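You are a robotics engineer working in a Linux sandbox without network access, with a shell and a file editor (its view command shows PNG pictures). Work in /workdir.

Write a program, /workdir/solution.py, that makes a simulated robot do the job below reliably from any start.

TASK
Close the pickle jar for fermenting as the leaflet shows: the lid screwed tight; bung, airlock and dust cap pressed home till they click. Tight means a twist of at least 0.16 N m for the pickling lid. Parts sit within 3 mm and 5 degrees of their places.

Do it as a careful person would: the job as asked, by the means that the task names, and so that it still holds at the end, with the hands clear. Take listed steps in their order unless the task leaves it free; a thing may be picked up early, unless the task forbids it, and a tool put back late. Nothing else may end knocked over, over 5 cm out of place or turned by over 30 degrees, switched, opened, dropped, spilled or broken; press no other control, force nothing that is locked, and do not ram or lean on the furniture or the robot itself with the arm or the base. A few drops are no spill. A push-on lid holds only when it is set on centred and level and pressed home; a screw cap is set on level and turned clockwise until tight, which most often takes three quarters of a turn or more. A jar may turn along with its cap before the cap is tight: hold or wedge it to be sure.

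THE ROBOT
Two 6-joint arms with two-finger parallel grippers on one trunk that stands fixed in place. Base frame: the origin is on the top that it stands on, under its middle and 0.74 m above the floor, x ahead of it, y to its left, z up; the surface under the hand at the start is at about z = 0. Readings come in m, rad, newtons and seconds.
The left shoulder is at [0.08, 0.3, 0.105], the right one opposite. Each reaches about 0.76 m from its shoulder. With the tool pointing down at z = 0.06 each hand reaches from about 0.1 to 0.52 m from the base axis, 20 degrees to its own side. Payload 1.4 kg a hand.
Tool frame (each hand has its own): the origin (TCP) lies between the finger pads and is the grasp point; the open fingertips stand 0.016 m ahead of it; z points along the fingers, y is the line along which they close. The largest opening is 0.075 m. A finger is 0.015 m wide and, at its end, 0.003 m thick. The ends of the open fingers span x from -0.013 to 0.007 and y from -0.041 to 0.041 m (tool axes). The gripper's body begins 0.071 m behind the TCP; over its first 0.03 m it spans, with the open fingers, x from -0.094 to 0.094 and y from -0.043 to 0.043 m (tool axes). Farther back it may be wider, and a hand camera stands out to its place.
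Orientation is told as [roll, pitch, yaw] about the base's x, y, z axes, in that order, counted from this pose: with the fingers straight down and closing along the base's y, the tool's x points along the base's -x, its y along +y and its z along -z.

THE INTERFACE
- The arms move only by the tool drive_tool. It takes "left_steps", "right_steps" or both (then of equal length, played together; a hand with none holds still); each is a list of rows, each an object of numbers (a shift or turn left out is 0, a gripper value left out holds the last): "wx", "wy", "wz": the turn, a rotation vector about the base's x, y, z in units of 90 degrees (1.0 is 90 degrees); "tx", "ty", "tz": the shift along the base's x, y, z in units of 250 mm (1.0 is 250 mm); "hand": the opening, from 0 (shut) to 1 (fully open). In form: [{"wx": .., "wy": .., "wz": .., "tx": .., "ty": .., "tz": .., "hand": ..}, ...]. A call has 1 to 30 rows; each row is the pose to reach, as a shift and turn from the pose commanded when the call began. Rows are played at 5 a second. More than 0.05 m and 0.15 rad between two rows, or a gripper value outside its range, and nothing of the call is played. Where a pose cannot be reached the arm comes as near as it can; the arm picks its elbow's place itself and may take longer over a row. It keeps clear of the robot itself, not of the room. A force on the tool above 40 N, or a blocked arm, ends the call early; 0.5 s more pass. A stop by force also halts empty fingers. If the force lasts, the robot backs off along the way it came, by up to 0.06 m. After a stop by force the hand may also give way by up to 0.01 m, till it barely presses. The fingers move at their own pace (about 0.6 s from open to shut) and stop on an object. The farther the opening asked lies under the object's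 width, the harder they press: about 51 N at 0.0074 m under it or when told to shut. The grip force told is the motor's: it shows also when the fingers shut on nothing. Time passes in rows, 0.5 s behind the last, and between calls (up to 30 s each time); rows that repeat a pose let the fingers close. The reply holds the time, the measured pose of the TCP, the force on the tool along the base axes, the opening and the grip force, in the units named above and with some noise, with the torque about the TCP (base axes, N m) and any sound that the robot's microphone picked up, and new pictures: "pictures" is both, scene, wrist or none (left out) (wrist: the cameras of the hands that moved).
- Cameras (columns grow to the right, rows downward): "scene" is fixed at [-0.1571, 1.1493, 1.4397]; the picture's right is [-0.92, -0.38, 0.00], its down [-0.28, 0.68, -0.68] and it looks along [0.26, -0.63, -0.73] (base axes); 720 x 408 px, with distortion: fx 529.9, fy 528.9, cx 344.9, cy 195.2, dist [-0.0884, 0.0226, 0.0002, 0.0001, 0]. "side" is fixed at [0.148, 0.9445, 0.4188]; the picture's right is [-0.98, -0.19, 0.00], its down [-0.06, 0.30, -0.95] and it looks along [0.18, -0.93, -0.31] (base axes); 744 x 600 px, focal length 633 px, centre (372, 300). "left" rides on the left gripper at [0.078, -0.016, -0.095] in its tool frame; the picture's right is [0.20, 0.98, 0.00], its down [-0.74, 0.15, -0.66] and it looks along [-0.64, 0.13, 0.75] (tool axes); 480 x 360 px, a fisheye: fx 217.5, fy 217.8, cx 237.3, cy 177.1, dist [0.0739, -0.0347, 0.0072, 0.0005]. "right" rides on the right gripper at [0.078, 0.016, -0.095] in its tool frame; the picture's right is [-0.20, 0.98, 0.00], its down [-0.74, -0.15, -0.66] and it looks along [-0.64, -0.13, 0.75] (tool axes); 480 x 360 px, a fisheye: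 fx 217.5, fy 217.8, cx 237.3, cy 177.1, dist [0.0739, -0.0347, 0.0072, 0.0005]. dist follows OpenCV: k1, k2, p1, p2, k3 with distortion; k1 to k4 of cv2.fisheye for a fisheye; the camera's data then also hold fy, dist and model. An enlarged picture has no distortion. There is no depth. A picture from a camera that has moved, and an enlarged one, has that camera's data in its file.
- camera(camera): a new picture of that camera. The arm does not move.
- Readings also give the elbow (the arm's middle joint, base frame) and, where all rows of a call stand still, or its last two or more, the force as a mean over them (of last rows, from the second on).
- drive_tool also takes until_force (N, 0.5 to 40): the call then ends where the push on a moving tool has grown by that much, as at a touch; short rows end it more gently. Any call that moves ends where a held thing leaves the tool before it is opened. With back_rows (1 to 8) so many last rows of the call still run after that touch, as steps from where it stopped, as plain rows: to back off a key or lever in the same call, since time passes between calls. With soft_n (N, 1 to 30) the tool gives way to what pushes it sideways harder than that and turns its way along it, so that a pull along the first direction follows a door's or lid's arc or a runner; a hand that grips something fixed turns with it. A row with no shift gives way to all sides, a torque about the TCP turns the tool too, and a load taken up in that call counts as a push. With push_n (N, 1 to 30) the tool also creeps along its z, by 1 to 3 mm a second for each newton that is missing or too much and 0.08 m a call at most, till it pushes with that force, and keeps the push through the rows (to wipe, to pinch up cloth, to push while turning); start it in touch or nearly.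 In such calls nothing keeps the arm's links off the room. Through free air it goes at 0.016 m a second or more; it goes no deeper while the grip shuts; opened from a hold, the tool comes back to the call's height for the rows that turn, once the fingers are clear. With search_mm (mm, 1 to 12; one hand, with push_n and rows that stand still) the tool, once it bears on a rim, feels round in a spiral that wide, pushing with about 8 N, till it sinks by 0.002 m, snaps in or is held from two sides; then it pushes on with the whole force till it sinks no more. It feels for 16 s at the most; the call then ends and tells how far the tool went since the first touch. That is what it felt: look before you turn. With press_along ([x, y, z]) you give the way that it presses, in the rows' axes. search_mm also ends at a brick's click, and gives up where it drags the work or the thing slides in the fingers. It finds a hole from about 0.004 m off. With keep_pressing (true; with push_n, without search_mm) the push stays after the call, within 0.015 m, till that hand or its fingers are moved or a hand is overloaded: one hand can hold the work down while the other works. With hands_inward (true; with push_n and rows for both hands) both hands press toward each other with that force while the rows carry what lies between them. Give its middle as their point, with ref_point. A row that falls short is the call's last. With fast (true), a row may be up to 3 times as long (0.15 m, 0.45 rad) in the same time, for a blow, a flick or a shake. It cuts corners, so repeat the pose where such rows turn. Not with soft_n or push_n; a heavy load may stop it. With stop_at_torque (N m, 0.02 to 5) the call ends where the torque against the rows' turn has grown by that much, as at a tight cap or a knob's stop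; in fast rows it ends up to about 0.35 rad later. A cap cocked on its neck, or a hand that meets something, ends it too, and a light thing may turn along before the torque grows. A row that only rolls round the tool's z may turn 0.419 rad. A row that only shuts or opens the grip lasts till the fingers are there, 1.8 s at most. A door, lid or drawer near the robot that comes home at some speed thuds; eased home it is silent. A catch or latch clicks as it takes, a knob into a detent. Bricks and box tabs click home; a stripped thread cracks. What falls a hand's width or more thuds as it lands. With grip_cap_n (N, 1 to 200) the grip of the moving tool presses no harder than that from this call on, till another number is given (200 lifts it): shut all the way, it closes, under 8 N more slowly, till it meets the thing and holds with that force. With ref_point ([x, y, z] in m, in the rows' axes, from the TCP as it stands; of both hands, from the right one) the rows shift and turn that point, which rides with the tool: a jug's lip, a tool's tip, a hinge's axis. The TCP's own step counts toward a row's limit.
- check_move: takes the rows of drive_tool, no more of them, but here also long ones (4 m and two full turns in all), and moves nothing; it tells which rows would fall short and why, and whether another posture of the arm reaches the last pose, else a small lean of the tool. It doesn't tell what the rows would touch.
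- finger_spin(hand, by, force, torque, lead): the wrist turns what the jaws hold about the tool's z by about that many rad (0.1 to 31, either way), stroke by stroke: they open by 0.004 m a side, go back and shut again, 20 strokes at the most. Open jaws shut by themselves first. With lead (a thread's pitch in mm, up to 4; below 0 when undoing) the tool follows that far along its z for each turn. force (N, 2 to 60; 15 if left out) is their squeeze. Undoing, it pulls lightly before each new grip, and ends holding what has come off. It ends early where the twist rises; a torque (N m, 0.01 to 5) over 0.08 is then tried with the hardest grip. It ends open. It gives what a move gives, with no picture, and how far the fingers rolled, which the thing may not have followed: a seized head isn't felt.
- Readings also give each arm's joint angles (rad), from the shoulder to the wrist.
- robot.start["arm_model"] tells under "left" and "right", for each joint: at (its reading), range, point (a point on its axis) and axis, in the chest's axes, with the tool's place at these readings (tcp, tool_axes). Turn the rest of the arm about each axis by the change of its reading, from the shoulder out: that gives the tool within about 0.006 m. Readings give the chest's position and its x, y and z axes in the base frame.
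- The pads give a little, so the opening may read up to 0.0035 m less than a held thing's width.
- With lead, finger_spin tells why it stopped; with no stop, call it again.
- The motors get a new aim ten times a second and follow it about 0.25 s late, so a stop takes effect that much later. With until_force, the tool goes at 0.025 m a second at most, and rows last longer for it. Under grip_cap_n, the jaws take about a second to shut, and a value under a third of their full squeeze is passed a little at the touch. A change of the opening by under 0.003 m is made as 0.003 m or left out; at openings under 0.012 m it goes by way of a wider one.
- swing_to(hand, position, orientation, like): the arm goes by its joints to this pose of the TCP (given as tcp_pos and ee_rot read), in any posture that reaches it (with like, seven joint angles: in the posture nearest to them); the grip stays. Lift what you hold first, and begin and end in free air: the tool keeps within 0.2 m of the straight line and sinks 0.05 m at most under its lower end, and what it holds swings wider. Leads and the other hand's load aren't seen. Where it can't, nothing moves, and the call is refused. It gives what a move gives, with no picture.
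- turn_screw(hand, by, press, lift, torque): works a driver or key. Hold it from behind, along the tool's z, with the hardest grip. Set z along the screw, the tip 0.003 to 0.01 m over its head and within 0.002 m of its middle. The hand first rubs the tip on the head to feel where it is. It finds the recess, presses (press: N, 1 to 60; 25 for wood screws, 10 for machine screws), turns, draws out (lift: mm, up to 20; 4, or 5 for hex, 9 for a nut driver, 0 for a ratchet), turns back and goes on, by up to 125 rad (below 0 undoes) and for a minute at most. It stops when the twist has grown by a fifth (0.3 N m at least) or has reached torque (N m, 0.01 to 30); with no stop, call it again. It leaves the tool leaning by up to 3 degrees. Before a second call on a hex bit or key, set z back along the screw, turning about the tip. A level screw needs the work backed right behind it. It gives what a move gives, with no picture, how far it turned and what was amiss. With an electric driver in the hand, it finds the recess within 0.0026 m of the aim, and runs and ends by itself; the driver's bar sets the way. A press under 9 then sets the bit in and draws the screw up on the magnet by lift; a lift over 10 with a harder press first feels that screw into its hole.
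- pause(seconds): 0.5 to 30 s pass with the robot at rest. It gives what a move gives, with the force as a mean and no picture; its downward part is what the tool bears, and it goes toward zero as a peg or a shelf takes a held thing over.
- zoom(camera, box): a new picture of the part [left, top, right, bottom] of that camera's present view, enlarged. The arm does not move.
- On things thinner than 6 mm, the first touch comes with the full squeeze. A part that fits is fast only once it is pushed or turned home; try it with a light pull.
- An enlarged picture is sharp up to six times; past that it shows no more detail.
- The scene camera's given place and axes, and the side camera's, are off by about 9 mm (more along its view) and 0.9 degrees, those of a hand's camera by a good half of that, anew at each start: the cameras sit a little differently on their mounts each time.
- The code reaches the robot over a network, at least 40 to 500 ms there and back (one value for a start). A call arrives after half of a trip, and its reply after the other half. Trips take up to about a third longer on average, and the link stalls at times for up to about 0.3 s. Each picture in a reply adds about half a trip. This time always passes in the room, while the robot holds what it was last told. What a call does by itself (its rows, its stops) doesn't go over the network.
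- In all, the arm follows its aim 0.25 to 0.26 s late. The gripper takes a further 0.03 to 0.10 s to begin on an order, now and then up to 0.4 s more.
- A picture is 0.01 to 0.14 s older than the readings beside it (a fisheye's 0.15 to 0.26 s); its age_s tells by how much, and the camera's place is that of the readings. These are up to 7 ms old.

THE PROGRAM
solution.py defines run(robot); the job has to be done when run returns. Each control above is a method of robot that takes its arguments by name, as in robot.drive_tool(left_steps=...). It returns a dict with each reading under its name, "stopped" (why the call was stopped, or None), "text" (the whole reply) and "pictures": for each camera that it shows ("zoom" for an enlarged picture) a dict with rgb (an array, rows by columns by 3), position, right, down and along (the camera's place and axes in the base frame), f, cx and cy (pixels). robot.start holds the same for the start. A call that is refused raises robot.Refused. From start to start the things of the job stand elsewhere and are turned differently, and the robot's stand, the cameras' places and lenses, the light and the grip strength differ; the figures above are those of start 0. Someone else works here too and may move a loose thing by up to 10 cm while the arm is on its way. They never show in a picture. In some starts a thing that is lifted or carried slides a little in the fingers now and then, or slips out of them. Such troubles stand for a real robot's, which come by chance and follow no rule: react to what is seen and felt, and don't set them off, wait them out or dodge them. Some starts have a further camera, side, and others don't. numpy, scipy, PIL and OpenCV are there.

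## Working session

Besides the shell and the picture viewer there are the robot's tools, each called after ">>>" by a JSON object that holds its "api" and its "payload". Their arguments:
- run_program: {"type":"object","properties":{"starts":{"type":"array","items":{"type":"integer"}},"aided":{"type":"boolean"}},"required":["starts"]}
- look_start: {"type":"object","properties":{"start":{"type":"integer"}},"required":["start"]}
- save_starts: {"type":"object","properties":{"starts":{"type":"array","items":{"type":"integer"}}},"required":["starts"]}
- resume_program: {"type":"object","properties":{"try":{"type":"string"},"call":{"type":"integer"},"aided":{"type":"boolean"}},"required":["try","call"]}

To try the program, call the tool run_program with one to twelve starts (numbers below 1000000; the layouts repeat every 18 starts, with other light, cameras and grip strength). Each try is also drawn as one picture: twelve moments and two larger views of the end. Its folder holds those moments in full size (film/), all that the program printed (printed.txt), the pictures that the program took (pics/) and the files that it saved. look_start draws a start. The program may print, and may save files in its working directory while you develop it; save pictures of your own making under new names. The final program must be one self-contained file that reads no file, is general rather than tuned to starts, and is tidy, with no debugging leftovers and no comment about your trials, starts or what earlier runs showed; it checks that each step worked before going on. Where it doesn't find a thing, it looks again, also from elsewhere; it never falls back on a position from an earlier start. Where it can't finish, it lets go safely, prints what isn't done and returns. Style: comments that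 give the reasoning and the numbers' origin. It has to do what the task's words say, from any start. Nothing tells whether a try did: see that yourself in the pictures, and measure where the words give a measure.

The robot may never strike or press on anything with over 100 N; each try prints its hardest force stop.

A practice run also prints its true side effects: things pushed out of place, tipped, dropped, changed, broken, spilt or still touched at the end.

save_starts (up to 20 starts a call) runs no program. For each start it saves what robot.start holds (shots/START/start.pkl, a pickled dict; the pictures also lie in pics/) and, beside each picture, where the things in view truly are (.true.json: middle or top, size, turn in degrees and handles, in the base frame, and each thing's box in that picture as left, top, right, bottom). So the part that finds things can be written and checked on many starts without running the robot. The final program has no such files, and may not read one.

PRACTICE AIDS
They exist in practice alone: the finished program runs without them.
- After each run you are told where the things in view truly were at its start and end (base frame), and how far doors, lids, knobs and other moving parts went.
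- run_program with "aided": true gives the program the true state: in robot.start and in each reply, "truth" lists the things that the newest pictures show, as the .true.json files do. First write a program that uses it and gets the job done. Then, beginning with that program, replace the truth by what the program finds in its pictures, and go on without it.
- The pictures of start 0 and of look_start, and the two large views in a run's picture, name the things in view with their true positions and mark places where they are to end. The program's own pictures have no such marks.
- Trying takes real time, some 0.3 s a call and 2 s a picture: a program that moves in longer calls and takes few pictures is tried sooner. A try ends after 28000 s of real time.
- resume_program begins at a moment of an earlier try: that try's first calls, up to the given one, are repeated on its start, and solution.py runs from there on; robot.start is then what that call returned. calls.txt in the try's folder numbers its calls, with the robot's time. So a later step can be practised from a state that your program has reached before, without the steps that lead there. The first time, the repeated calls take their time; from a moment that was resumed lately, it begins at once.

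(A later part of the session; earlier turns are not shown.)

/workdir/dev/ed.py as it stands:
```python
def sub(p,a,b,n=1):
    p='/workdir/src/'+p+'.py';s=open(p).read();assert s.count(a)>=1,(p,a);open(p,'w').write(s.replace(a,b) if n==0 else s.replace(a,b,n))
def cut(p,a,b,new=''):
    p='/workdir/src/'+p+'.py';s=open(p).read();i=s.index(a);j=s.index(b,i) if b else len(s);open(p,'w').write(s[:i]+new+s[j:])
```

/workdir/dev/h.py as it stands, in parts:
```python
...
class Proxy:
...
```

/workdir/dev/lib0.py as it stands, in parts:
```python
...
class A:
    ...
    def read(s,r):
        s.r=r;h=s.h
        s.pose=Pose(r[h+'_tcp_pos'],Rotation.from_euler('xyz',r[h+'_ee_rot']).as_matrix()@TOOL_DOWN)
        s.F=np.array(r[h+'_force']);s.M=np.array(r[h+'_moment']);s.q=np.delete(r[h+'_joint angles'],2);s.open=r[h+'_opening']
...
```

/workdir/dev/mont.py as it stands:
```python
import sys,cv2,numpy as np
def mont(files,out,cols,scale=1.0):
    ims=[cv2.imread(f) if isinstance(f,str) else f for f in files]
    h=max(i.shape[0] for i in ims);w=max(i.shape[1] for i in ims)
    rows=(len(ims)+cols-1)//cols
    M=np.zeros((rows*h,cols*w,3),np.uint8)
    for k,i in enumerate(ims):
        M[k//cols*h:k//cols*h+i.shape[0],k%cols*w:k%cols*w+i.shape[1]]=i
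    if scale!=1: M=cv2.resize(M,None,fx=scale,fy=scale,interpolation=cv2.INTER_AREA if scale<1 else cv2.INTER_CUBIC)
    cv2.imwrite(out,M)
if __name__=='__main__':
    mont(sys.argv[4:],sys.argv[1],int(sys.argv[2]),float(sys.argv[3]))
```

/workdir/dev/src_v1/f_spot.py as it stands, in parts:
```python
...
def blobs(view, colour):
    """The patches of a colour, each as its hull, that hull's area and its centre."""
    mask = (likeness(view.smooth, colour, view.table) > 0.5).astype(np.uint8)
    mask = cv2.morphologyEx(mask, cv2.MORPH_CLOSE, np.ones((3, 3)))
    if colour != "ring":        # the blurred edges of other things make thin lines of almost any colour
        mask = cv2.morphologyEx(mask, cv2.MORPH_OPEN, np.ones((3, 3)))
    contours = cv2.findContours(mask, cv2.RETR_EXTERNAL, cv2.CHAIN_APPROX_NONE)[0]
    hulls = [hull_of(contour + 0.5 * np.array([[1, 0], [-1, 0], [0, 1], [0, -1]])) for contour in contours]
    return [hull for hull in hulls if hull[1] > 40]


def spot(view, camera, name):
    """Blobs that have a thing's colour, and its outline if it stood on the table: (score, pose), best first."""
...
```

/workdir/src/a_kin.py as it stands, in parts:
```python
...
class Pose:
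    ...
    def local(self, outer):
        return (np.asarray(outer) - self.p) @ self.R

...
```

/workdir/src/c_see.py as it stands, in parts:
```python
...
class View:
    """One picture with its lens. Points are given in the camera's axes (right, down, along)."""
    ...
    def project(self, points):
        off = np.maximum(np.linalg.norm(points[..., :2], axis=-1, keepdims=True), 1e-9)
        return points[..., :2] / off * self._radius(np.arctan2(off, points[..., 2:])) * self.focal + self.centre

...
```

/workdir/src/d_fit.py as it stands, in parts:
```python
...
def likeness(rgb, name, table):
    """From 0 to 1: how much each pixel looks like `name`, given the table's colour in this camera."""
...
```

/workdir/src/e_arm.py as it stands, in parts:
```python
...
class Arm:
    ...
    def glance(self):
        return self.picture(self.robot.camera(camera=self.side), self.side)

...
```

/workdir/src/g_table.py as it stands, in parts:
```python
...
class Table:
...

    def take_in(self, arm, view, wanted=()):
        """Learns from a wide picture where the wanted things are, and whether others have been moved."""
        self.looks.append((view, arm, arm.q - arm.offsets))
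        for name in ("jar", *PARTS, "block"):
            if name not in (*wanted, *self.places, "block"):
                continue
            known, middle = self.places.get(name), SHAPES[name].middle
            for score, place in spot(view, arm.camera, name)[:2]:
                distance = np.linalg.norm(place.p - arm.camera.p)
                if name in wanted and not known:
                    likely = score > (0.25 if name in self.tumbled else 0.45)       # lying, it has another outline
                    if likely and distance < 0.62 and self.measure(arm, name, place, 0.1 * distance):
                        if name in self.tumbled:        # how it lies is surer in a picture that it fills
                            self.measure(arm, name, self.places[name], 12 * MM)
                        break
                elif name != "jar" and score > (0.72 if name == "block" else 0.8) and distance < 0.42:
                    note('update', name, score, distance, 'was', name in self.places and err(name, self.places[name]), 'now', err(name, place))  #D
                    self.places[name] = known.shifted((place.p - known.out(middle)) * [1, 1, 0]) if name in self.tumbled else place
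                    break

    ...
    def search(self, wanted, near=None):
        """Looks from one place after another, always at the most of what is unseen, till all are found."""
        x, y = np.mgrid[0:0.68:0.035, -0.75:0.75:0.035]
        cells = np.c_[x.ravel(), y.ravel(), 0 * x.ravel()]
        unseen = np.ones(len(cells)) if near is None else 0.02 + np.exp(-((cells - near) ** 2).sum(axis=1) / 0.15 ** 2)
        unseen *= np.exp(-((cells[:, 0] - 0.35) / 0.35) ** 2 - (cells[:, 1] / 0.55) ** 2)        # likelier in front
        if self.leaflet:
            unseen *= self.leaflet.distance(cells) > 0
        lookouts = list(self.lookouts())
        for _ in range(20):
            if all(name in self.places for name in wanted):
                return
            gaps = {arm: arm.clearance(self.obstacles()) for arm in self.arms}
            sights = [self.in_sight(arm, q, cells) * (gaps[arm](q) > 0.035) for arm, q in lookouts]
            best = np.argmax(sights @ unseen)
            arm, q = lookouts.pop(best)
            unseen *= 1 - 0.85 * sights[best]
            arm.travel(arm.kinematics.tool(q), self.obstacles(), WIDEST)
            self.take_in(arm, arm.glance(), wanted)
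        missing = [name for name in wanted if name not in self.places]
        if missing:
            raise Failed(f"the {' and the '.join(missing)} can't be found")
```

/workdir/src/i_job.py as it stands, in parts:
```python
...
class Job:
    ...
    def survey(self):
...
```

>>> {"api": "run_program", "payload": {"starts": [19,20,26,29,30,31,32,33,34,36]}}

```text
start 19: the program ran to its end; ended at 796 s after 389 calls; force stops 0; side effects: none; picture: runs/030_start19/film.png
truly, at the start (base frame, m): pressing disc middle [0.287, 0.231, 0.02], turned -99.0 degrees; stoneware weight middle [0.451, -0.343, 0.014], turned 55.0 degrees; day ring middle [0.217, -0.016, 0.006], turned -100.0 degrees; airlock bell middle [0.139, -0.428, 0.017], turned -114.0 degrees; pickling lid middle [0.409, -0.014, 0.021], turned -177.0 degrees; rubber bung middle [0.545, -0.218, 0.013], turned 61.0 degrees; airlock middle [0.281, -0.252, 0.038], turned 58.0 degrees; dust cap middle [0.131, -0.371, 0.007], turned 177.0 degrees; airlock block middle [0.44, -0.44, 0.014], turned -90.0 degrees; pickle jar middle [0.4, -0.22, 0.086], turned -90.0 degrees; pickling leaflet middle [0.63, 0.053, 0.133], turned -98.0 degrees
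truly, at the end (base frame, m): pressing disc middle [0.4, -0.221, 0.14], turned 165.0 degrees; stoneware weight middle [0.399, -0.221, 0.139], turned 173.0 degrees; day ring middle [0.399, -0.221, 0.173], turned -148.0 degrees; airlock bell middle [0.402, -0.222, 0.23], turned -101.0 degrees; pickling lid middle [0.4, -0.221, 0.17], turned 67.0 degrees; rubber bung middle [0.4, -0.221, 0.19], turned 6.0 degrees; airlock middle [0.4, -0.22, 0.221], turned 128.0 degrees; dust cap middle [0.4, -0.22, 0.256], turned -31.0 degrees; airlock block middle [0.44, -0.44, 0.014], turned -90.0 degrees; pickle jar middle [0.4, -0.221, 0.086], turned -90.0 degrees; pressing plunger middle [0.4, 0.79, 0.05], turned -90.0 degrees
The jar is closed: the lid is tight, and the bung, the airlock and the cap are home.

start 20: the program ran to its end; ended at 547 s after 318 calls; force stops 0; side effects: none; picture: runs/030_start20/film.png
truly, at the start (base frame, m): pressing disc middle [0.347, 0.067, 0.02], turned 88.0 degrees; stoneware weight middle [0.318, -0.039, 0.014], turned -166.0 degrees; day ring middle [0.265, 0.163, 0.006], turned -137.0 degrees; airlock bell middle [0.35, -0.663, 0.017], turned 143.0 degrees; pickling lid middle [0.114, -0.096, 0.021], turned 72.0 degrees; rubber bung middle [0.341, -0.272, 0.013], turned -94.0 degrees; airlock middle [0.225, -0.449, 0.038], turned 27.0 degrees; dust cap middle [0.204, -0.235, 0.007], turned 125.0 degrees; airlock block middle [0.39, -0.39, 0.014], turned -90.0 degrees; pickle jar middle [0.35, -0.17, 0.086], turned -90.0 degrees; pickling leaflet middle [0.585, 0.053, 0.133], turned -92.0 degrees; canning jar middle [0.7, -0.59, 0.059], turned -76.0 degrees
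truly, at the end (base frame, m): pressing disc middle [0.35, -0.171, 0.14], turned 58.0 degrees; stoneware weight middle [0.349, -0.171, 0.139], turned 170.0 degrees; day ring middle [0.35, -0.17, 0.173], turned 180.0 degrees; airlock bell middle [0.349, -0.17, 0.23], turned -141.0 degrees; pickling lid middle [0.35, -0.17, 0.17], turned -133.0 degrees; rubber bung middle [0.35, -0.17, 0.19], turned -155.0 degrees; airlock middle [0.35, -0.17, 0.221], turned 24.0 degrees; dust cap middle [0.35, -0.17, 0.256], turned -149.0 degrees; airlock block middle [0.39, -0.39, 0.014], turned -90.0 degrees; pickle jar middle [0.35, -0.17, 0.086], turned -91.0 degrees; pressing plunger middle [0.35, 0.84, 0.05], turned -90.0 degrees
The jar is closed: the lid is tight, and the bung, the airlock and the cap are home.

start 26: the program ran to its end; ended at 586 s after 321 calls; force stops 0; side effects: none; picture: runs/030_start26/film.png
truly, at the start (base frame, m): pressing disc middle [0.224, 0.124, 0.02], turned -148.0 degrees; stoneware weight middle [0.2, -0.015, 0.014], turned 27.0 degrees; day ring middle [0.392, 0.23, 0.006], turned -84.0 degrees; airlock bell middle [0.346, -0.387, 0.017], turned -72.0 degrees; pickling lid middle [0.35, 0.024, 0.021], turned -78.0 degrees; rubber bung middle [0.399, -0.489, 0.013], turned -82.0 degrees; airlock middle [0.544, -0.133, 0.038], turned -98.0 degrees; dust cap middle [0.326, -0.325, 0.007], turned 165.0 degrees; airlock block middle [0.44, -0.34, 0.014], turned -90.0 degrees; pickle jar middle [0.4, -0.12, 0.086], turned -90.0 degrees; pickling leaflet middle [0.668, 0.166, 0.133], turned -95.0 degrees; canning jar middle [0.75, -0.54, 0.059], turned -76.0 degrees
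truly, at the end (base frame, m): pressing disc middle [0.4, -0.121, 0.14], turned 170.0 degrees; stoneware weight middle [0.4, -0.121, 0.139], turned -9.0 degrees; day ring middle [0.4, -0.12, 0.173], turned -115.0 degrees; airlock bell middle [0.401, -0.121, 0.23], turned -9.0 degrees; pickling lid middle [0.4, -0.12, 0.17], turned 171.0 degrees; rubber bung middle [0.4, -0.12, 0.19], turned -24.0 degrees; airlock middle [0.4, -0.12, 0.221], turned -118.0 degrees; dust cap middle [0.4, -0.12, 0.256], turned 140.0 degrees; airlock block middle [0.44, -0.34, 0.014], turned -90.0 degrees; pickle jar middle [0.4, -0.12, 0.086], turned -91.0 degrees
The jar is closed: the lid is tight, and the bung, the airlock and the cap are home.

start 29: the program ran to its end; ended at 598 s after 342 calls; force stops 0; side effects: none; picture: runs/030_start29/film.png
truly, at the start (base frame, m): pressing disc middle [0.139, 0.531, 0.02], turned -88.0 degrees; stoneware weight middle [0.299, 0.071, 0.014], turned -30.0 degrees; day ring middle [0.34, 0.677, 0.006], turned -147.0 degrees; airlock bell middle [0.121, 0.048, 0.017], turned 116.0 degrees; pickling lid middle [0.395, 0.36, 0.021], turned -111.0 degrees; rubber bung middle [0.213, 0.149, 0.013], turned -129.0 degrees; airlock middle [0.286, -0.101, 0.038], turned 173.0 degrees; dust cap middle [0.334, -0.234, 0.007], turned -122.0 degrees; pickle jar middle [0.4, 0.18, 0.086], turned -90.0 degrees; airlock block middle [0.44, -0.04, 0.014], turned -90.0 degrees; canning jar middle [0.72, -0.35, 0.059], turned -101.0 degrees; pickling leaflet middle [0.659, 0.525, 0.133], turned -84.0 degrees; canning jar middle [0.75, -0.24, 0.059], turned -76.0 degrees
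truly, at the end (base frame, m): pressing disc middle [0.399, 0.18, 0.14], turned 176.0 degrees; stoneware weight middle [0.399, 0.181, 0.139], turned 40.0 degrees; day ring middle [0.399, 0.18, 0.173], turned 137.0 degrees; airlock bell middle [0.402, 0.18, 0.23], turned -135.0 degrees; pickling lid middle [0.4, 0.18, 0.17], turned 128.0 degrees; rubber bung middle [0.4, 0.18, 0.19], turned -16.0 degrees; airlock middle [0.4, 0.18, 0.221], turned -143.0 degrees; dust cap middle [0.4, 0.18, 0.256], turned -77.0 degrees; pickle jar middle [0.4, 0.18, 0.086], turned -92.0 degrees; pickling leaflet middle [0.659, 0.525, 0.133], turned -84.0 degrees
The jar is closed: the lid is tight, and the bung, the airlock and the cap are home.

start 30: the program ran to its end; ended at 549 s after 323 calls; force stops 0; side effects: none; picture: runs/030_start30/film.png
truly, at the start (base frame, m): pressing disc middle [0.193, 0.093, 0.02], turned 70.0 degrees; stoneware weight middle [0.347, -0.081, 0.014], turned 40.0 degrees; day ring middle [0.448, 0.218, 0.006], turned -155.0 degrees; airlock bell middle [0.289, -0.575, 0.017], turned -106.0 degrees; pickling lid middle [0.38, 0.055, 0.021], turned 134.0 degrees; rubber bung middle [0.199, -0.118, 0.013], turned -23.0 degrees; airlock middle [0.251, -0.227, 0.038], turned 175.0 degrees; dust cap middle [0.202, -0.355, 0.007], turned 32.0 degrees; pickle jar middle [0.4, -0.22, 0.086], turned -90.0 degrees; airlock block middle [0.44, -0.44, 0.014], turned -90.0 degrees; pickling leaflet middle [0.704, 0.029, 0.133], turned -86.0 degrees
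truly, at the end (base frame, m): pressing disc middle [0.398, -0.22, 0.14], turned 11.0 degrees; stoneware weight middle [0.398, -0.221, 0.139], turned 15.0 degrees; day ring middle [0.399, -0.221, 0.173], turned 101.0 degrees; airlock bell middle [0.398, -0.219, 0.23], turned -44.0 degrees; pickling lid middle [0.4, -0.22, 0.17], turned 9.0 degrees; rubber bung middle [0.4, -0.22, 0.19], turned 12.0 degrees; airlock middle [0.4, -0.22, 0.221], turned 98.0 degrees; dust cap middle [0.4, -0.22, 0.256], turned 154.0 degrees; airlock block middle [0.44, -0.44, 0.014], turned -90.0 degrees; pickle jar middle [0.4, -0.22, 0.086], turned -91.0 degrees; pressing plunger middle [0.4, 0.79, 0.05], turned -90.0 degrees
The jar is closed: the lid is tight, and the bung, the airlock and the cap are home.

start 31: the program ran to its end; ended at 125 s after 57 calls; force stops 0; side effects: none; picture: runs/030_start31/film.png
truly, at the start (base frame, m): pressing disc middle [0.232, 0.134, 0.02], turned 67.0 degrees; stoneware weight middle [0.517, -0.087, 0.014], turned 44.0 degrees; day ring middle [0.264, 0.295, 0.006], turned 120.0 degrees; airlock bell middle [0.155, -0.131, 0.017], turned -89.0 degrees; pickling lid middle [0.416, 0.195, 0.021], turned -40.0 degrees; rubber bung middle [0.322, -0.223, 0.013], turned 114.0 degrees; airlock middle [0.556, -0.266, 0.038], turned 59.0 degrees; dust cap middle [0.356, -0.346, 0.007], turned 103.0 degrees; airlock block middle [0.44, -0.29, 0.014], turned -90.0 degrees; pickle jar middle [0.4, -0.07, 0.086], turned -90.0 degrees; pickling leaflet middle [0.682, 0.185, 0.133], turned -91.0 degrees; canning jar middle [0.75, -0.49, 0.059], turned -76.0 degrees; canning jar middle [0.72, -0.6, 0.059], turned -101.0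 degrees
truly, at the end (base frame, m): pressing disc middle [0.232, 0.134, 0.02], turned 67.0 degrees; stoneware weight middle [0.517, -0.087, 0.014], turned 44.0 degrees; day ring middle [0.264, 0.295, 0.006], turned 120.0 degrees; airlock bell middle [0.155, -0.131, 0.017], turned -89.0 degrees; pickling lid middle [0.416, 0.195, 0.021], turned -40.0 degrees; rubber bung middle [0.322, -0.223, 0.013], turned 114.0 degrees; airlock middle [0.556, -0.266, 0.038], turned 59.0 degrees; dust cap middle [0.356, -0.346, 0.007], turned 103.0 degrees; airlock block middle [0.44, -0.29, 0.014], turned -90.0 degrees; pickle jar middle [0.4, -0.07, 0.086], turned -90.0 degrees
Stopped, as the ring can't be found. Not fitted: disc, weight, lid, ring, bung, airlock, bell, cap.

start 32: the program ran to its end; ended at 697 s after 330 calls; force stops 0; side effects: none; picture: runs/030_start32/film.png
truly, at the start (base frame, m): pressing disc middle [0.082, 0.082, 0.02], turned -173.0 degrees; stoneware weight middle [0.303, -0.256, 0.014], turned -28.0 degrees; day ring middle [0.368, 0.105, 0.006], turned 139.0 degrees; airlock bell middle [0.293, -0.172, 0.017], turned -159.0 degrees; pickling lid middle [0.502, 0.154, 0.021], turned 179.0 degrees; rubber bung middle [0.286, -0.013, 0.013], turned 88.0 degrees; airlock middle [0.248, -0.083, 0.038], turned 57.0 degrees; dust cap middle [0.431, -0.49, 0.007], turned -75.0 degrees; airlock block middle [0.44, -0.34, 0.014], turned -90.0 degrees; pickle jar middle [0.4, -0.12, 0.086], turned -90.0 degrees; pickling leaflet middle [0.692, 0.18, 0.133], turned -89.0 degrees; canning jar middle [0.75, -0.54, 0.059], turned -76.0 degrees
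truly, at the end (base frame, m): pressing disc middle [0.4, -0.121, 0.14], turned 88.0 degrees; stoneware weight middle [0.4, -0.12, 0.139], turned 9.0 degrees; day ring middle [0.401, -0.12, 0.173], turned 124.0 degrees; airlock bell middle [0.398, -0.122, 0.23], turned -148.0 degrees; pickling lid middle [0.4, -0.12, 0.17], turned -8.0 degrees; rubber bung middle [0.4, -0.12, 0.19], turned 66.0 degrees; airlock middle [0.4, -0.12, 0.221], turned 39.0 degrees; dust cap middle [0.4, -0.12, 0.256], turned -20.0 degrees; airlock block middle [0.44, -0.34, 0.014], turned -90.0 degrees; pickle jar middle [0.4, -0.12, 0.086], turned -92.0 degrees
The jar is closed: the lid is tight, and the bung, the airlock and the cap are home.

start 33: the program ran to its end; ended at 624 s after 318 calls; force stops 0; side effects: none; picture: runs/030_start33/film.png
truly, at the start (base frame, m): pressing disc middle [0.4, 0.159, 0.02], turned -66.0 degrees; stoneware weight middle [0.114, 0.173, 0.014], turned -120.0 degrees; day ring middle [0.228, -0.043, 0.006], turned 137.0 degrees; airlock bell middle [0.298, -0.233, 0.017], turned -7.0 degrees; pickling lid middle [0.573, -0.128, 0.021], turned -143.0 degrees; rubber bung middle [0.359, -0.437, 0.013], turned 30.0 degrees; airlock middle [0.203, -0.191, 0.038], turned -121.0 degrees; dust cap middle [0.535, -0.401, 0.007], turned -8.0 degrees; airlock block middle [0.44, -0.34, 0.014], turned -90.0 degrees; pickle jar middle [0.4, -0.12, 0.086], turned -90.0 degrees; pickling leaflet middle [0.604, 0.269, 0.133], turned -83.0 degrees; canning jar middle [0.75, -0.54, 0.059], turned -76.0 degrees
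truly, at the end (base frame, m): pressing disc middle [0.399, -0.121, 0.14], turned -95.0 degrees; stoneware weight middle [0.4, -0.121, 0.139], turned 152.0 degrees; day ring middle [0.4, -0.121, 0.173], turned 108.0 degrees; airlock bell middle [0.398, -0.121, 0.23], turned -42.0 degrees; pickling lid middle [0.4, -0.12, 0.17], turned 91.0 degrees; rubber bung middle [0.4, -0.12, 0.19], turned 83.0 degrees; airlock middle [0.4, -0.12, 0.221], turned -97.0 degrees; dust cap middle [0.4, -0.12, 0.256], turned 82.0 degrees; airlock block middle [0.44, -0.34, 0.014], turned -90.0 degrees; pickle jar middle [0.4, -0.12, 0.086], turned -92.0 degrees; pickling leaflet middle [0.604, 0.269, 0.133], turned -83.0 degrees
The jar is closed: the lid is tight, and the bung, the airlock and the cap are home.

start 34: the program ran to its end; ended at 144 s after 59 calls; force stops 0; side effects: none; picture: runs/030_start34/film.png
truly, at the start (base frame, m): pressing disc middle [0.148, 0.087, 0.02], turned 180.0 degrees; stoneware weight middle [0.229, -0.002, 0.014], turned -8.0 degrees; day ring middle [0.241, 0.286, 0.006], turned 72.0 degrees; airlock bell middle [0.429, -0.416, 0.017], turned 92.0 degrees; pickling lid middle [0.388, 0.317, 0.021], turned -90.0 degrees; rubber bung middle [0.255, -0.134, 0.013], turned 62.0 degrees; airlock middle [0.348, -0.292, 0.038], turned -151.0 degrees; dust cap middle [0.539, -0.487, 0.007], turned 0.0 degrees; airlock block middle [0.44, -0.34, 0.014], turned -90.0 degrees; pickle jar middle [0.4, -0.12, 0.086], turned -90.0 degrees; pickling leaflet middle [0.679, 0.113, 0.133], turned -88.0 degrees; canning jar middle [0.75, -0.54, 0.059], turned -76.0 degrees
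truly, at the end (base frame, m): pressing disc middle [0.148, 0.087, 0.02], turned 180.0 degrees; stoneware weight middle [0.229, -0.002, 0.014], turned -8.0 degrees; day ring middle [0.241, 0.286, 0.006], turned 72.0 degrees; airlock bell middle [0.429, -0.416, 0.017], turned 92.0 degrees; pickling lid middle [0.388, 0.317, 0.021], turned -90.0 degrees; rubber bung middle [0.255, -0.134, 0.013], turned 62.0 degrees; airlock middle [0.348, -0.292, 0.038], turned -151.0 degrees; dust cap middle [0.539, -0.487, 0.007], turned 0.0 degrees; airlock block middle [0.44, -0.34, 0.014], turned -90.0 degrees; pickle jar middle [0.4, -0.12, 0.086], turned -90.0 degrees
Stopped, as the ring can't be found. Not fitted: disc, weight, lid, ring, bung, airlock, bell, cap.

start 36: the program ran to its end; ended at 545 s after 325 calls; force stops 0; side effects: none; picture: runs/030_start36/film.png
truly, at the start (base frame, m): pressing disc middle [0.39, 0.095, 0.02], turned -143.0 degrees; stoneware weight middle [0.457, 0.36, 0.014], turned -89.0 degrees; day ring middle [0.261, 0.198, 0.006], turned 167.0 degrees; airlock bell middle [0.259, -0.182, 0.017], turned -38.0 degrees; pickling lid middle [0.168, 0.085, 0.021], turned -165.0 degrees; rubber bung middle [0.533, -0.233, 0.013], turned -75.0 degrees; airlock middle [0.225, -0.331, 0.038], turned 50.0 degrees; dust cap middle [0.323, -0.414, 0.007], turned 67.0 degrees; airlock block middle [0.39, -0.29, 0.014], turned -90.0 degrees; pickle jar middle [0.35, -0.07, 0.086], turned -90.0 degrees; pickling leaflet middle [0.66, 0.245, 0.133], turned -92.0 degrees; canning jar middle [0.7, -0.49, 0.059], turned -76.0 degrees; canning jar middle [0.67, -0.6, 0.059], turned -101.0 degrees
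truly, at the end (base frame, m): pressing disc middle [0.349, -0.069, 0.14], turned -147.0 degrees; stoneware weight middle [0.35, -0.069, 0.139], turned -149.0 degrees; day ring middle [0.349, -0.071, 0.173], turned 144.0 degrees; airlock bell middle [0.349, -0.072, 0.23], turned -100.0 degrees; pickling lid middle [0.35, -0.07, 0.17], turned 69.0 degrees; rubber bung middle [0.35, -0.07, 0.19], turned -42.0 degrees; airlock middle [0.35, -0.07, 0.221], turned 166.0 degrees; dust cap middle [0.35, -0.07, 0.256], turned 133.0 degrees; airlock block middle [0.39, -0.29, 0.014], turned -90.0 degrees; pickle jar middle [0.35, -0.07, 0.086], turned -92.0 degrees; pickling leaflet middle [0.66, 0.245, 0.133], turned -92.0 degrees; canning jar middle [0.67, -0.6, 0.059], turned -101.0 degrees; canning jar middle [0.7, -0.49, 0.059], turned -76.0 degrees
The jar is closed: the lid is tight, and the bung, the airlock and the cap are home.
```

```bash
cd /workdir && cp solution.py dev/built_030.py && cat > solution.py <<'EOF'
exec(open('/workdir/dev/h.py').read())
def run(robot):
    job=Job(Proxy(robot))
    try: job.survey()
    except Failed as e: print(e)
EOF
ls runs/030_start31/pics | head -50
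```

```text
000_left.json
000_left.png
000_right.json
000_right.png
000_scene.json
000_scene.png
000_side.json
000_side.png
001_zoom.json
001_zoom.png
002_zoom.json
002_zoom.png
003_zoom.json
003_zoom.png
005_zoom.json
005_zoom.png
007_zoom.json
007_zoom.png
008_zoom.json
008_zoom.png
009_zoom.json
009_zoom.png
013_right.json
013_right.png
014_zoom.json
014_zoom.png
015_zoom.json
015_zoom.png
016_zoom.json
016_zoom.png
019_right.json
019_right.png
021_left.json
021_left.png
025_right.json
025_right.png
028_right.json
028_right.png
030_left.json
030_left.png
033_right.json
033_right.png
035_left.json
035_left.png
038_left.json
038_left.png
041_right.json
041_right.png
043_left.json
043_left.png
```

>>> {"api": "run_program", "payload": {"starts": [31,34], "aided": true}}

```text
start 31: the program ran to its end; ended at 24 s after 19 calls; force stops 0; side effects: none; picture: runs/031_start31/film.png
truly, at the start (base frame, m): pressing disc middle [0.232, 0.134, 0.02], turned 67.0 degrees; stoneware weight middle [0.517, -0.087, 0.014], turned 44.0 degrees; day ring middle [0.264, 0.295, 0.006], turned 120.0 degrees; airlock bell middle [0.155, -0.131, 0.017], turned -89.0 degrees; pickling lid middle [0.416, 0.195, 0.021], turned -40.0 degrees; rubber bung middle [0.322, -0.223, 0.013], turned 114.0 degrees; airlock middle [0.556, -0.266, 0.038], turned 59.0 degrees; dust cap middle [0.356, -0.346, 0.007], turned 103.0 degrees; airlock block middle [0.44, -0.29, 0.014], turned -90.0 degrees; pickle jar middle [0.4, -0.07, 0.086], turned -90.0 degrees; pickling leaflet middle [0.682, 0.185, 0.133], turned -91.0 degrees; canning jar middle [0.75, -0.49, 0.059], turned -76.0 degrees; canning jar middle [0.72, -0.6, 0.059], turned -101.0 degrees
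truly, at the end (base frame, m): pressing disc middle [0.232, 0.134, 0.02], turned 67.0 degrees; stoneware weight middle [0.517, -0.087, 0.014], turned 44.0 degrees; day ring middle [0.264, 0.295, 0.006], turned 120.0 degrees; airlock bell middle [0.155, -0.131, 0.017], turned -89.0 degrees; pickling lid middle [0.416, 0.195, 0.021], turned -40.0 degrees; rubber bung middle [0.322, -0.223, 0.013], turned 114.0 degrees; airlock middle [0.556, -0.266, 0.038], turned 59.0 degrees; dust cap middle [0.356, -0.346, 0.007], turned 103.0 degrees; pickle jar middle [0.4, -0.07, 0.086], turned -90.0 degrees; airlock block middle [0.44, -0.29, 0.014], turned -90.0 degrees

start 34: the program ran to its end; ended at 48 s after 30 calls; force stops 0; side effects: none; picture: runs/031_start34/film.png
truly, at the start (base frame, m): pressing disc middle [0.148, 0.087, 0.02], turned 180.0 degrees; stoneware weight middle [0.229, -0.002, 0.014], turned -8.0 degrees; day ring middle [0.241, 0.286, 0.006], turned 72.0 degrees; airlock bell middle [0.429, -0.416, 0.017], turned 92.0 degrees; pickling lid middle [0.388, 0.317, 0.021], turned -90.0 degrees; rubber bung middle [0.255, -0.134, 0.013], turned 62.0 degrees; airlock middle [0.348, -0.292, 0.038], turned -151.0 degrees; dust cap middle [0.539, -0.487, 0.007], turned 0.0 degrees; airlock block middle [0.44, -0.34, 0.014], turned -90.0 degrees; pickle jar middle [0.4, -0.12, 0.086], turned -90.0 degrees; pickling leaflet middle [0.679, 0.113, 0.133], turned -88.0 degrees; canning jar middle [0.75, -0.54, 0.059], turned -76.0 degrees
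truly, at the end (base frame, m): pressing disc middle [0.148, 0.087, 0.02], turned 180.0 degrees; stoneware weight middle [0.229, -0.002, 0.014], turned -8.0 degrees; day ring middle [0.241, 0.286, 0.006], turned 72.0 degrees; airlock bell middle [0.429, -0.416, 0.017], turned 92.0 degrees; pickling lid middle [0.388, 0.317, 0.021], turned -90.0 degrees; rubber bung middle [0.255, -0.134, 0.013], turned 62.0 degrees; airlock middle [0.348, -0.292, 0.038], turned -151.0 degrees; dust cap middle [0.539, -0.487, 0.007], turned 0.0 degrees; pickle jar middle [0.4, -0.12, 0.086], turned -90.0 degrees; airlock block middle [0.44, -0.34, 0.014], turned -90.0 degrees; pressing plunger middle [0.4, 0.89, 0.05], turned -90.0 degrees
```

```bash
cd /workdir && grep -h "measure\|mount" runs/031*/log.txt | cut -c1-190
```

```text
[1] mount left 0.98 [ 11.9  -0.2 -11.4]
[2] measure weight sup 0.9 222 wob 0.27 moved [-0.3  1.4  0.3] axis [-3.1 -0.7] err [-3.4  1.3 -1. ] off [ 0.   0.1  0.2  2.7 -0.7 -0. ]  
[3] measure lid sup 0.69 394 wob 0.18 moved [ 0.   0.3 -0.1] axis [ 0.1 -0.2] err [-9.2 -0.4 -0.1] off [-0.   0.1  0.2  2.6 -0.8 -0.1]  
[5] mount right 0.99 [ 6.1  1.3 -2.8]
[6] measure bung sup 0.88 276 wob 0.4 moved [-1.7  1.1 -4.2] axis [-0.5  0.8] err [-7.5 -5.3 -0.7] off [ 0.  -0.2 -0.1  0.8 -0.6 -0. ]  
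[7] measure airlock sup 0.9 143 wob 0.14 moved [-1.8 -0.5 -0.2] axis [0.  0.4] err [-4.9  9.8 -0.1] off [-0.  -0.2 -0.1  0.7 -0.9 -0. ]  
[8] measure cap sup 0.71 222 wob 0.42 moved [-0.6  0.7  0.7] axis [-0.1  0. ] err [ 0.4 -1.3  0.5] off [-0.  -0.2 -0.1  0.7 -0.9 -0. ]  
[12] measure jar sup 0.75 512 wob 0.12 moved [ 2.  -0.8  3.3] axis [-1.8  0.6] err [-0.3 -0.6 -1.1] off [-0.  -0.1 -0.1  1.2 -1.3  3.4]  
[13] measure disc sup 0.85 146 wob 0.19 moved [-9.   2.2 -1.2] axis [-0.2 -0. ] err [ 1.6  0.3 -1. ] off [-0.  -0.1 -0.2  1.3 -1.3  3.5]  
[14] measure bell sup 0.99 147 wob 0.18 moved [-1.1  0.8 -0.4] axis [-0.   0.1] err [-2.   1.9 -0.3] off [-0.  -0.1 -0.2  1.3 -1.3  3.6]  
[19] measure ring sup 0.76 166 wob 0.42 moved [-8.7 -3.4 -0.5] axis [2.2 0.6] err [ 1.6 -0.1  0.5] off [-0.   0.   0.2  1.7 -0.7 -0. ]  
[1] mount left 0.98 [ 11.2   3.1 -10.3]
[2] measure lid sup 0.64 388 wob 0.18 moved [ 0.8  0.3 -1.3] axis [-2.3  0.3] err [-8.9  0.5 -0.2] off [-0.   0.1  0.2  2.   0.3  0.1]  
[4] mount right 0.98 [ 9.4 -5.2 -3.4]
[5] measure jar sup 0.76 308 wob 0.11 moved [-9.9 -8.3  9.3] axis [-4.8 -3.4] err [-20.9  -6.9   0.2] off [-0.   0.3  0.4  4.1  3.   1.9]  
[6] measure airlock sup 0.9 146 wob 0.08 moved [ 0.3  0.5 -0.8] axis [-0.  -0.3] err [-19.1  -7.8  -0.2] off [-0.   0.3  0.4  4.2  3.2  2. ]  
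[7] measure bell sup 0.94 149 wob 0.18 moved [ 1.4 -0.5 -2. ] axis [-0.7  0.4] err [-18.3  -7.8  -1.8] off [-0.   0.2  0.4  4.5  3.1  1.9]  
[11] measure disc sup 0.9 183 wob 0.19 moved [ 0.3  0.7 -1.8] axis [-0.9 -0.3] err [-10.   -3.   -1.7] off [-0.   0.3  0.3  5.   2.9  3.1]  
[12] measure bung sup 0.82 314 wob 0.36 moved [ 0.9 -0.4 -1.6] axis [ 0.1 -0.2] err [-13.2  -4.1  -1.2] off [-0.   0.3  0.2  5.1  2.9  3. ]  
[17] measure cap sup 0.83 227 wob 0.42 moved [ 3.6  0.2 -7. ] axis [ 1.8 -0.6] err [-17.2  -4.4   0.2] off [-0.   0.2  0.1  4.   3.   2.9]  
[27] measure ring sup 0.82 251 wob 0.31 moved [-0.1  4.4  5.3] axis [1.1 1.3] err [-1.8  0.7  2.9] off [-0.  -0.   0.2  0.8  0.2  0.4]  
[30] measure weight sup 0.89 226 wob 0.33 moved [-1.5  0.6  3.1] axis [-0.2 -0.6] err [-13.5  -3.7   1.1] off [-0.   0.2  0.2  4.1  3.3  2.8]  
```

```bash
cd /workdir && cat > dev/sp.py <<'EOF'
exec(open('/workdir/dev/h.py').read())
def load(f):
    p=json.load(open(f[:-4]+'.json'));p['rgb']=cv2.imread(f)[:,:,::-1].copy();return p
if __name__=='__main__':
  name=sys.argv[1]
  for run in sys.argv[2:]:
    for side in HANDS:
        table=View(load(f'runs/{run}/pics/000_{side}.png')).table
        for f in sorted(glob.glob(f'runs/{run}/pics/*_{side}.png')):
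            v=View(load(f),table);print(f[-14:],table,[(round(s,2),np.round(p.p[:2]*1e3)) for s,p in spot(v,v.told,name)[:3]])
EOF
cat runs/030_start31/pics/021_left.json; python dev/sp.py ring 030_start31 030_start34 031_start31 031_start34 | grep left
```

```text
{"position": [0.1666, 0.3125, 0.2808], "right": [-0.4381, 0.8958, -0.0752], "down": [0.3394, 0.2423, 0.9089], "along": [0.8324, 0.3727, -0.4102], "f": 217.5, "cx": 237.3, "cy": 177.1, "fy": 217.8, "dist": [0.0739, -0.0347, 0.0072, 0.0005], "model": "fisheye", "age_s": 0.189}s/000_left.png [180.5 142.9 132.4] [(0.03, array([308., 302.]))]
s/021_left.png [180.5 142.9 132.4] [(0.44, array([299., 315.]))]
s/030_left.png [180.5 142.9 132.4] [(0.37, array([289., 295.])), (0.21, array([284., 327.]))]
s/035_left.png [180.5 142.9 132.4] [(0.33, array([259., 272.]))]
s/038_left.png [180.5 142.9 132.4] [(0.34, array([274., 328.])), (0.26, array([254., 350.]))]
s/043_left.png [180.5 142.9 132.4] []
s/051_left.png [180.5 142.9 132.4] []
s/054_left.png [180.5 142.9 132.4] []
s/061_left.png [180.5 142.9 132.4] [(0.23, array([261., 312.]))]
s/065_left.png [180.5 142.9 132.4] []
s/069_left.png [180.5 142.9 132.4] [(0.1, array([234., 360.]))]
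s/000_left.png [183.3 146.9 135.1] []
s/017_left.png [183.3 146.9 135.1] [(0.32, array([274., 286.]))]
s/029_left.png [183.3 146.9 135.1] []
s/032_left.png [183.3 146.9 135.1] [(0.39, array([256., 296.])), (0.27, array([242., 323.]))]
s/042_left.png [183.3 146.9 135.1] []
s/045_left.png [183.3 146.9 135.1] [(0.38, array([233., 268.])), (0.13, array([267., 265.]))]
s/051_left.png [183.3 146.9 135.1] [(0.35, array([239., 299.])), (0.11, array([273., 311.]))]
s/058_left.png [183.3 146.9 135.1] []
s/062_left.png [183.3 146.9 135.1] [(0.13, array([221., 339.]))]
s/065_left.png [183.3 146.9 135.1] []
s/074_left.png [183.3 146.9 135.1] []
s/000_left.png [180.5 142.9 132.4] [(0.03, array([308., 302.]))]
s/021_left.png [180.5 142.9 132.4] [(0.45, array([298., 315.]))]
s/000_left.png [183.3 146.9 135.1] []
s/016_left.png [183.3 146.9 135.1] [(0.3, array([275., 286.]))]
s/028_left.png [183.3 146.9 135.1] []
s/031_left.png [183.3 146.9 135.1] [(0.8, array([246., 308.]))]
```

```bash
cd /workdir && cat > /tmp/v.py <<'EOF'
__name__='x'
exec(open('/workdir/dev/sp.py').read())
rows=[]
for run,n in [('030_start31',21),('030_start31',30),('030_start31',35),('030_start31',38),('030_start34',17),('030_start34',32)]:
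    table=View(load(f'runs/{run}/pics/000_left.png')).table
    v=View(load(f'runs/{run}/pics/{n:03d}_left.png'),table)
    l=likeness(v.smooth,'ring',table)
    s,p=spot(v,v.told,'ring')[0];c=v.project(v.told.local(p.p)).astype(int);c=np.clip(c,[50,50],[430,310])
    sl=np.s_[c[1]-50:c[1]+50,c[0]-50:c[0]+50]
    rows.append(cv2.resize(np.vstack([v.rgb[sl][:,:,::-1],np.dstack([l[sl]*255]*3)]).astype('u1'),None,fx=2.5,fy=2.5,interpolation=cv2.INTER_NEAREST))
cv2.imwrite('pics/m.png',np.hstack(rows))
EOF
python /tmp/v.py
```

```text
(no output)
```

View /workdir/pics/m.png

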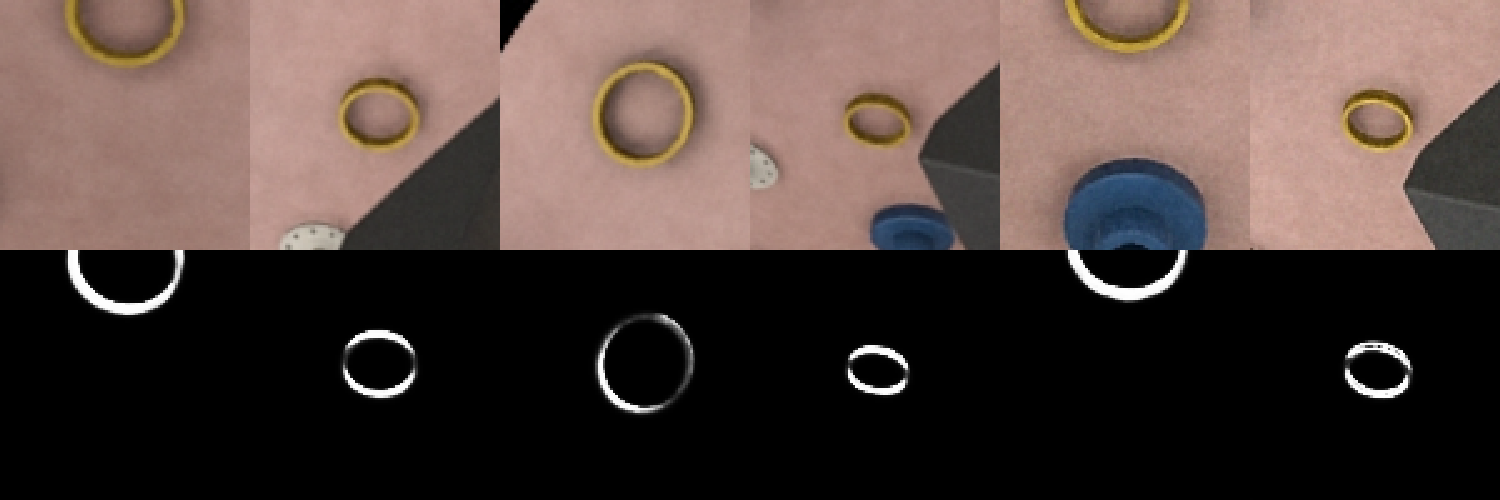

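```bash
cd /workdir && cat > /tmp/e4.py <<'EOF'
exec(open('/workdir/dev/ed.py').read())
cut('f_spot','    mask = (likeness(view.smooth, colour','    hulls = [hull_of','''    like, contours = likeness(view.smooth, colour, view.table), []
    for least in (0.5, 0.05) if colour == "ring" else [0.5]:       # the ring's thin wall blends with the table
        mask = cv2.morphologyEx((like > least).astype(np.uint8), cv2.MORPH_CLOSE, np.ones((3, 3)))
        if colour != "ring":        # the blurred edges of other things make thin lines of almost any colour
            mask = cv2.morphologyEx(mask, cv2.MORPH_OPEN, np.ones((3, 3)))
        contours += cv2.findContours(mask, cv2.RETR_EXTERNAL, cv2.CHAIN_APPROX_NONE)[0]
''')
sub('g_table','def take_in(self, arm, view, wanted=()):','def take_in(self, arm, view, wanted=(), least=0.45):')
sub('g_table','''likely = score > (0.25 if name in self.tumbled else 0.45)       # lying, it has another outline''','''likely = score > least * (0.55 if name in self.tumbled else 1)      # lying, it has another outline''')
sub('g_table','''        for _ in range(20):
            if all(''','''        for least in np.geomspace(0.45, 0.1, 20):       # in time, ever poorer blobs get a close look
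            if all(''')
sub('g_table','self.take_in(arm, arm.glance(), wanted)','self.take_in(arm, arm.glance(), wanted, least)')
EOF
python /tmp/e4.py; python dev/sp.py ring 030_start31 030_start34 | grep left; ls runs/028_start22/pics | head -20; ls shots | tr '\n' ' '
```

```text
s/000_left.png [180.5 142.9 132.4] [(0.04, array([308., 302.])), (0.03, array([308., 302.]))]
s/021_left.png [180.5 142.9 132.4] [(0.46, array([299., 315.])), (0.44, array([299., 315.])), (np.float32(0.03), array([500., -46.]))]
s/030_left.png [180.5 142.9 132.4] [(0.91, array([287., 309.])), (0.37, array([289., 295.])), (0.21, array([284., 327.]))]
s/035_left.png [180.5 142.9 132.4] [(0.93, array([273., 270.])), (0.33, array([259., 272.])), (np.float32(0.18), array([425., -73.]))]
s/038_left.png [180.5 142.9 132.4] [(0.82, array([265., 339.])), (0.34, array([274., 328.])), (0.26, array([254., 350.]))]
s/043_left.png [180.5 142.9 132.4] []
s/051_left.png [180.5 142.9 132.4] [(np.float32(0.18), array([454., -97.]))]
s/054_left.png [180.5 142.9 132.4] [(np.float32(0.11), array([394., 977.])), (np.float32(0.1), array([945., 423.])), (0.02, array([273., 348.]))]
s/061_left.png [180.5 142.9 132.4] [(0.91, array([278., 309.])), (0.23, array([261., 312.]))]
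s/065_left.png [180.5 142.9 132.4] []
s/069_left.png [180.5 142.9 132.4] [(0.16, array([232., 356.])), (0.1, array([234., 360.]))]
s/000_left.png [183.3 146.9 135.1] []
s/017_left.png [183.3 146.9 135.1] [(0.34, array([275., 286.])), (0.32, array([274., 286.])), (np.float32(0.16), array([395., 860.]))]
s/029_left.png [183.3 146.9 135.1] [(np.float32(0.05), array([447., -96.])), (np.float32(0.04), array([ 474., -123.]))]
s/032_left.png [183.3 146.9 135.1] [(0.9, array([249., 308.])), (0.39, array([256., 296.])), (0.27, array([242., 323.]))]
s/042_left.png [183.3 146.9 135.1] [(np.float32(0.15), array([398., 890.]))]
s/045_left.png [183.3 146.9 135.1] [(0.92, array([246., 267.])), (0.38, array([233., 268.])), (0.13, array([267., 265.]))]
s/051_left.png [183.3 146.9 135.1] [(0.92, array([252., 303.])), (0.35, array([239., 299.])), (0.11, array([273., 311.]))]
s/058_left.png [183.3 146.9 135.1] [(np.float32(0.03), array([ 445., -376.]))]
s/062_left.png [183.3 146.9 135.1] [(0.26, array([218., 331.])), (0.13, array([221., 339.]))]
s/065_left.png [183.3 146.9 135.1] [(np.float32(0.14), array([420., 877.]))]
s/074_left.png [183.3 146.9 135.1] [(np.float32(0.17), array([ 423., -108.]))]
000_left.json
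000_left.png
000_right.json
000_right.png
000_scene.json
000_scene.png
000_side.json
000_side.png
001_zoom.json
001_zoom.png
002_zoom.json
002_zoom.png
003_zoom.json
003_zoom.png
004_zoom.json
004_zoom.png
006_zoom.json
006_zoom.png
007_zoom.json
007_zoom.png
0 1 10 11 12 13 14 15 16 17 2 3 4 5 6 7 8 9 
```

>>> {"api": "save_starts", "payload": {"starts": [100,101,102,103,104,105,106,107,108,109,110,111,112,113,114,115,116,117,118,119]}}

```text
shots/100: start.pkl, pics/000_scene.true.json, pics/000_right.true.json, pics/000_left.true.json, pics/000_side.true.json
shots/101: start.pkl, pics/000_scene.true.json, pics/000_right.true.json, pics/000_left.true.json, pics/000_side.true.json
shots/102: start.pkl, pics/000_scene.true.json, pics/000_right.true.json, pics/000_left.true.json, pics/000_side.true.json
shots/103: start.pkl, pics/000_scene.true.json, pics/000_right.true.json, pics/000_left.true.json, pics/000_side.true.json
shots/104: start.pkl, pics/000_scene.true.json, pics/000_right.true.json, pics/000_left.true.json, pics/000_side.true.json
shots/105: start.pkl, pics/000_scene.true.json, pics/000_right.true.json, pics/000_left.true.json, pics/000_side.true.json
shots/106: start.pkl, pics/000_scene.true.json, pics/000_right.true.json, pics/000_left.true.json, pics/000_side.true.json
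shots/107: start.pkl, pics/000_scene.true.json, pics/000_right.true.json, pics/000_left.true.json, pics/000_side.true.json
shots/108: start.pkl, pics/000_scene.true.json, pics/000_right.true.json, pics/000_left.true.json, pics/000_side.true.json
shots/109: start.pkl, pics/000_scene.true.json, pics/000_right.true.json, pics/000_left.true.json, pics/000_side.true.json
shots/110: start.pkl, pics/000_scene.true.json, pics/000_right.true.json, pics/000_left.true.json, pics/000_side.true.json
shots/111: start.pkl, pics/000_scene.true.json, pics/000_right.true.json, pics/000_left.true.json, pics/000_side.true.json
shots/112: start.pkl, pics/000_scene.true.json, pics/000_right.true.json, pics/000_left.true.json, pics/000_side.true.json
shots/113: start.pkl, pics/000_scene.true.json, pics/000_right.true.json, pics/000_left.true.json, pics/000_side.true.json
shots/114: start.pkl, pics/000_scene.true.json, pics/000_right.true.json, pics/000_left.true.json, pics/000_side.true.json
shots/115: start.pkl, pics/000_scene.true.json, pics/000_right.true.json, pics/000_left.true.json, pics/000_side.true.json
shots/116: start.pkl, pics/000_scene.true.json, pics/000_right.true.json, pics/000_left.true.json, pics/000_side.true.json
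shots/117: start.pkl, pics/000_scene.true.json, pics/000_right.true.json, pics/000_left.true.json, pics/000_side.true.json
shots/118: start.pkl, pics/000_scene.true.json, pics/000_right.true.json, pics/000_left.true.json, pics/000_side.true.json
shots/119: start.pkl, pics/000_scene.true.json, pics/000_right.true.json, pics/000_left.true.json, pics/000_side.true.json
```

>>> {"api": "save_starts", "payload": {"starts": [120,121,122,123,124,125,126,127,128,129,130,131,132,133,134,135,136,137,138,139]}}

```text
shots/120: start.pkl, pics/000_scene.true.json, pics/000_right.true.json, pics/000_left.true.json, pics/000_side.true.json
shots/121: start.pkl, pics/000_scene.true.json, pics/000_right.true.json, pics/000_left.true.json, pics/000_side.true.json
shots/122: start.pkl, pics/000_scene.true.json, pics/000_right.true.json, pics/000_left.true.json, pics/000_side.true.json
shots/123: start.pkl, pics/000_scene.true.json, pics/000_right.true.json, pics/000_left.true.json, pics/000_side.true.json
shots/124: start.pkl, pics/000_scene.true.json, pics/000_right.true.json, pics/000_left.true.json, pics/000_side.true.json
shots/125: start.pkl, pics/000_scene.true.json, pics/000_right.true.json, pics/000_left.true.json, pics/000_side.true.json
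shots/126: start.pkl, pics/000_scene.true.json, pics/000_right.true.json, pics/000_left.true.json, pics/000_side.true.json
shots/127: start.pkl, pics/000_scene.true.json, pics/000_right.true.json, pics/000_left.true.json, pics/000_side.true.json
shots/128: start.pkl, pics/000_scene.true.json, pics/000_right.true.json, pics/000_left.true.json, pics/000_side.true.json
shots/129: start.pkl, pics/000_scene.true.json, pics/000_right.true.json, pics/000_left.true.json, pics/000_side.true.json
shots/130: start.pkl, pics/000_scene.true.json, pics/000_right.true.json, pics/000_left.true.json, pics/000_side.true.json
shots/131: start.pkl, pics/000_scene.true.json, pics/000_right.true.json, pics/000_left.true.json, pics/000_side.true.json
shots/132: start.pkl, pics/000_scene.true.json, pics/000_right.true.json, pics/000_left.true.json, pics/000_side.true.json
shots/133: start.pkl, pics/000_scene.true.json, pics/000_right.true.json, pics/000_left.true.json, pics/000_side.true.json
shots/134: start.pkl, pics/000_scene.true.json, pics/000_right.true.json, pics/000_left.true.json, pics/000_side.true.json
shots/135: start.pkl, pics/000_scene.true.json, pics/000_right.true.json, pics/000_left.true.json, pics/000_side.true.json
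shots/136: start.pkl, pics/000_scene.true.json, pics/000_right.true.json, pics/000_left.true.json, pics/000_side.true.json
shots/137: start.pkl, pics/000_scene.true.json, pics/000_right.true.json, pics/000_left.true.json, pics/000_side.true.json
shots/138: start.pkl, pics/000_scene.true.json, pics/000_right.true.json, pics/000_left.true.json, pics/000_side.true.json
shots/139: start.pkl, pics/000_scene.true.json, pics/000_right.true.json, pics/000_left.true.json, pics/000_side.true.json
```

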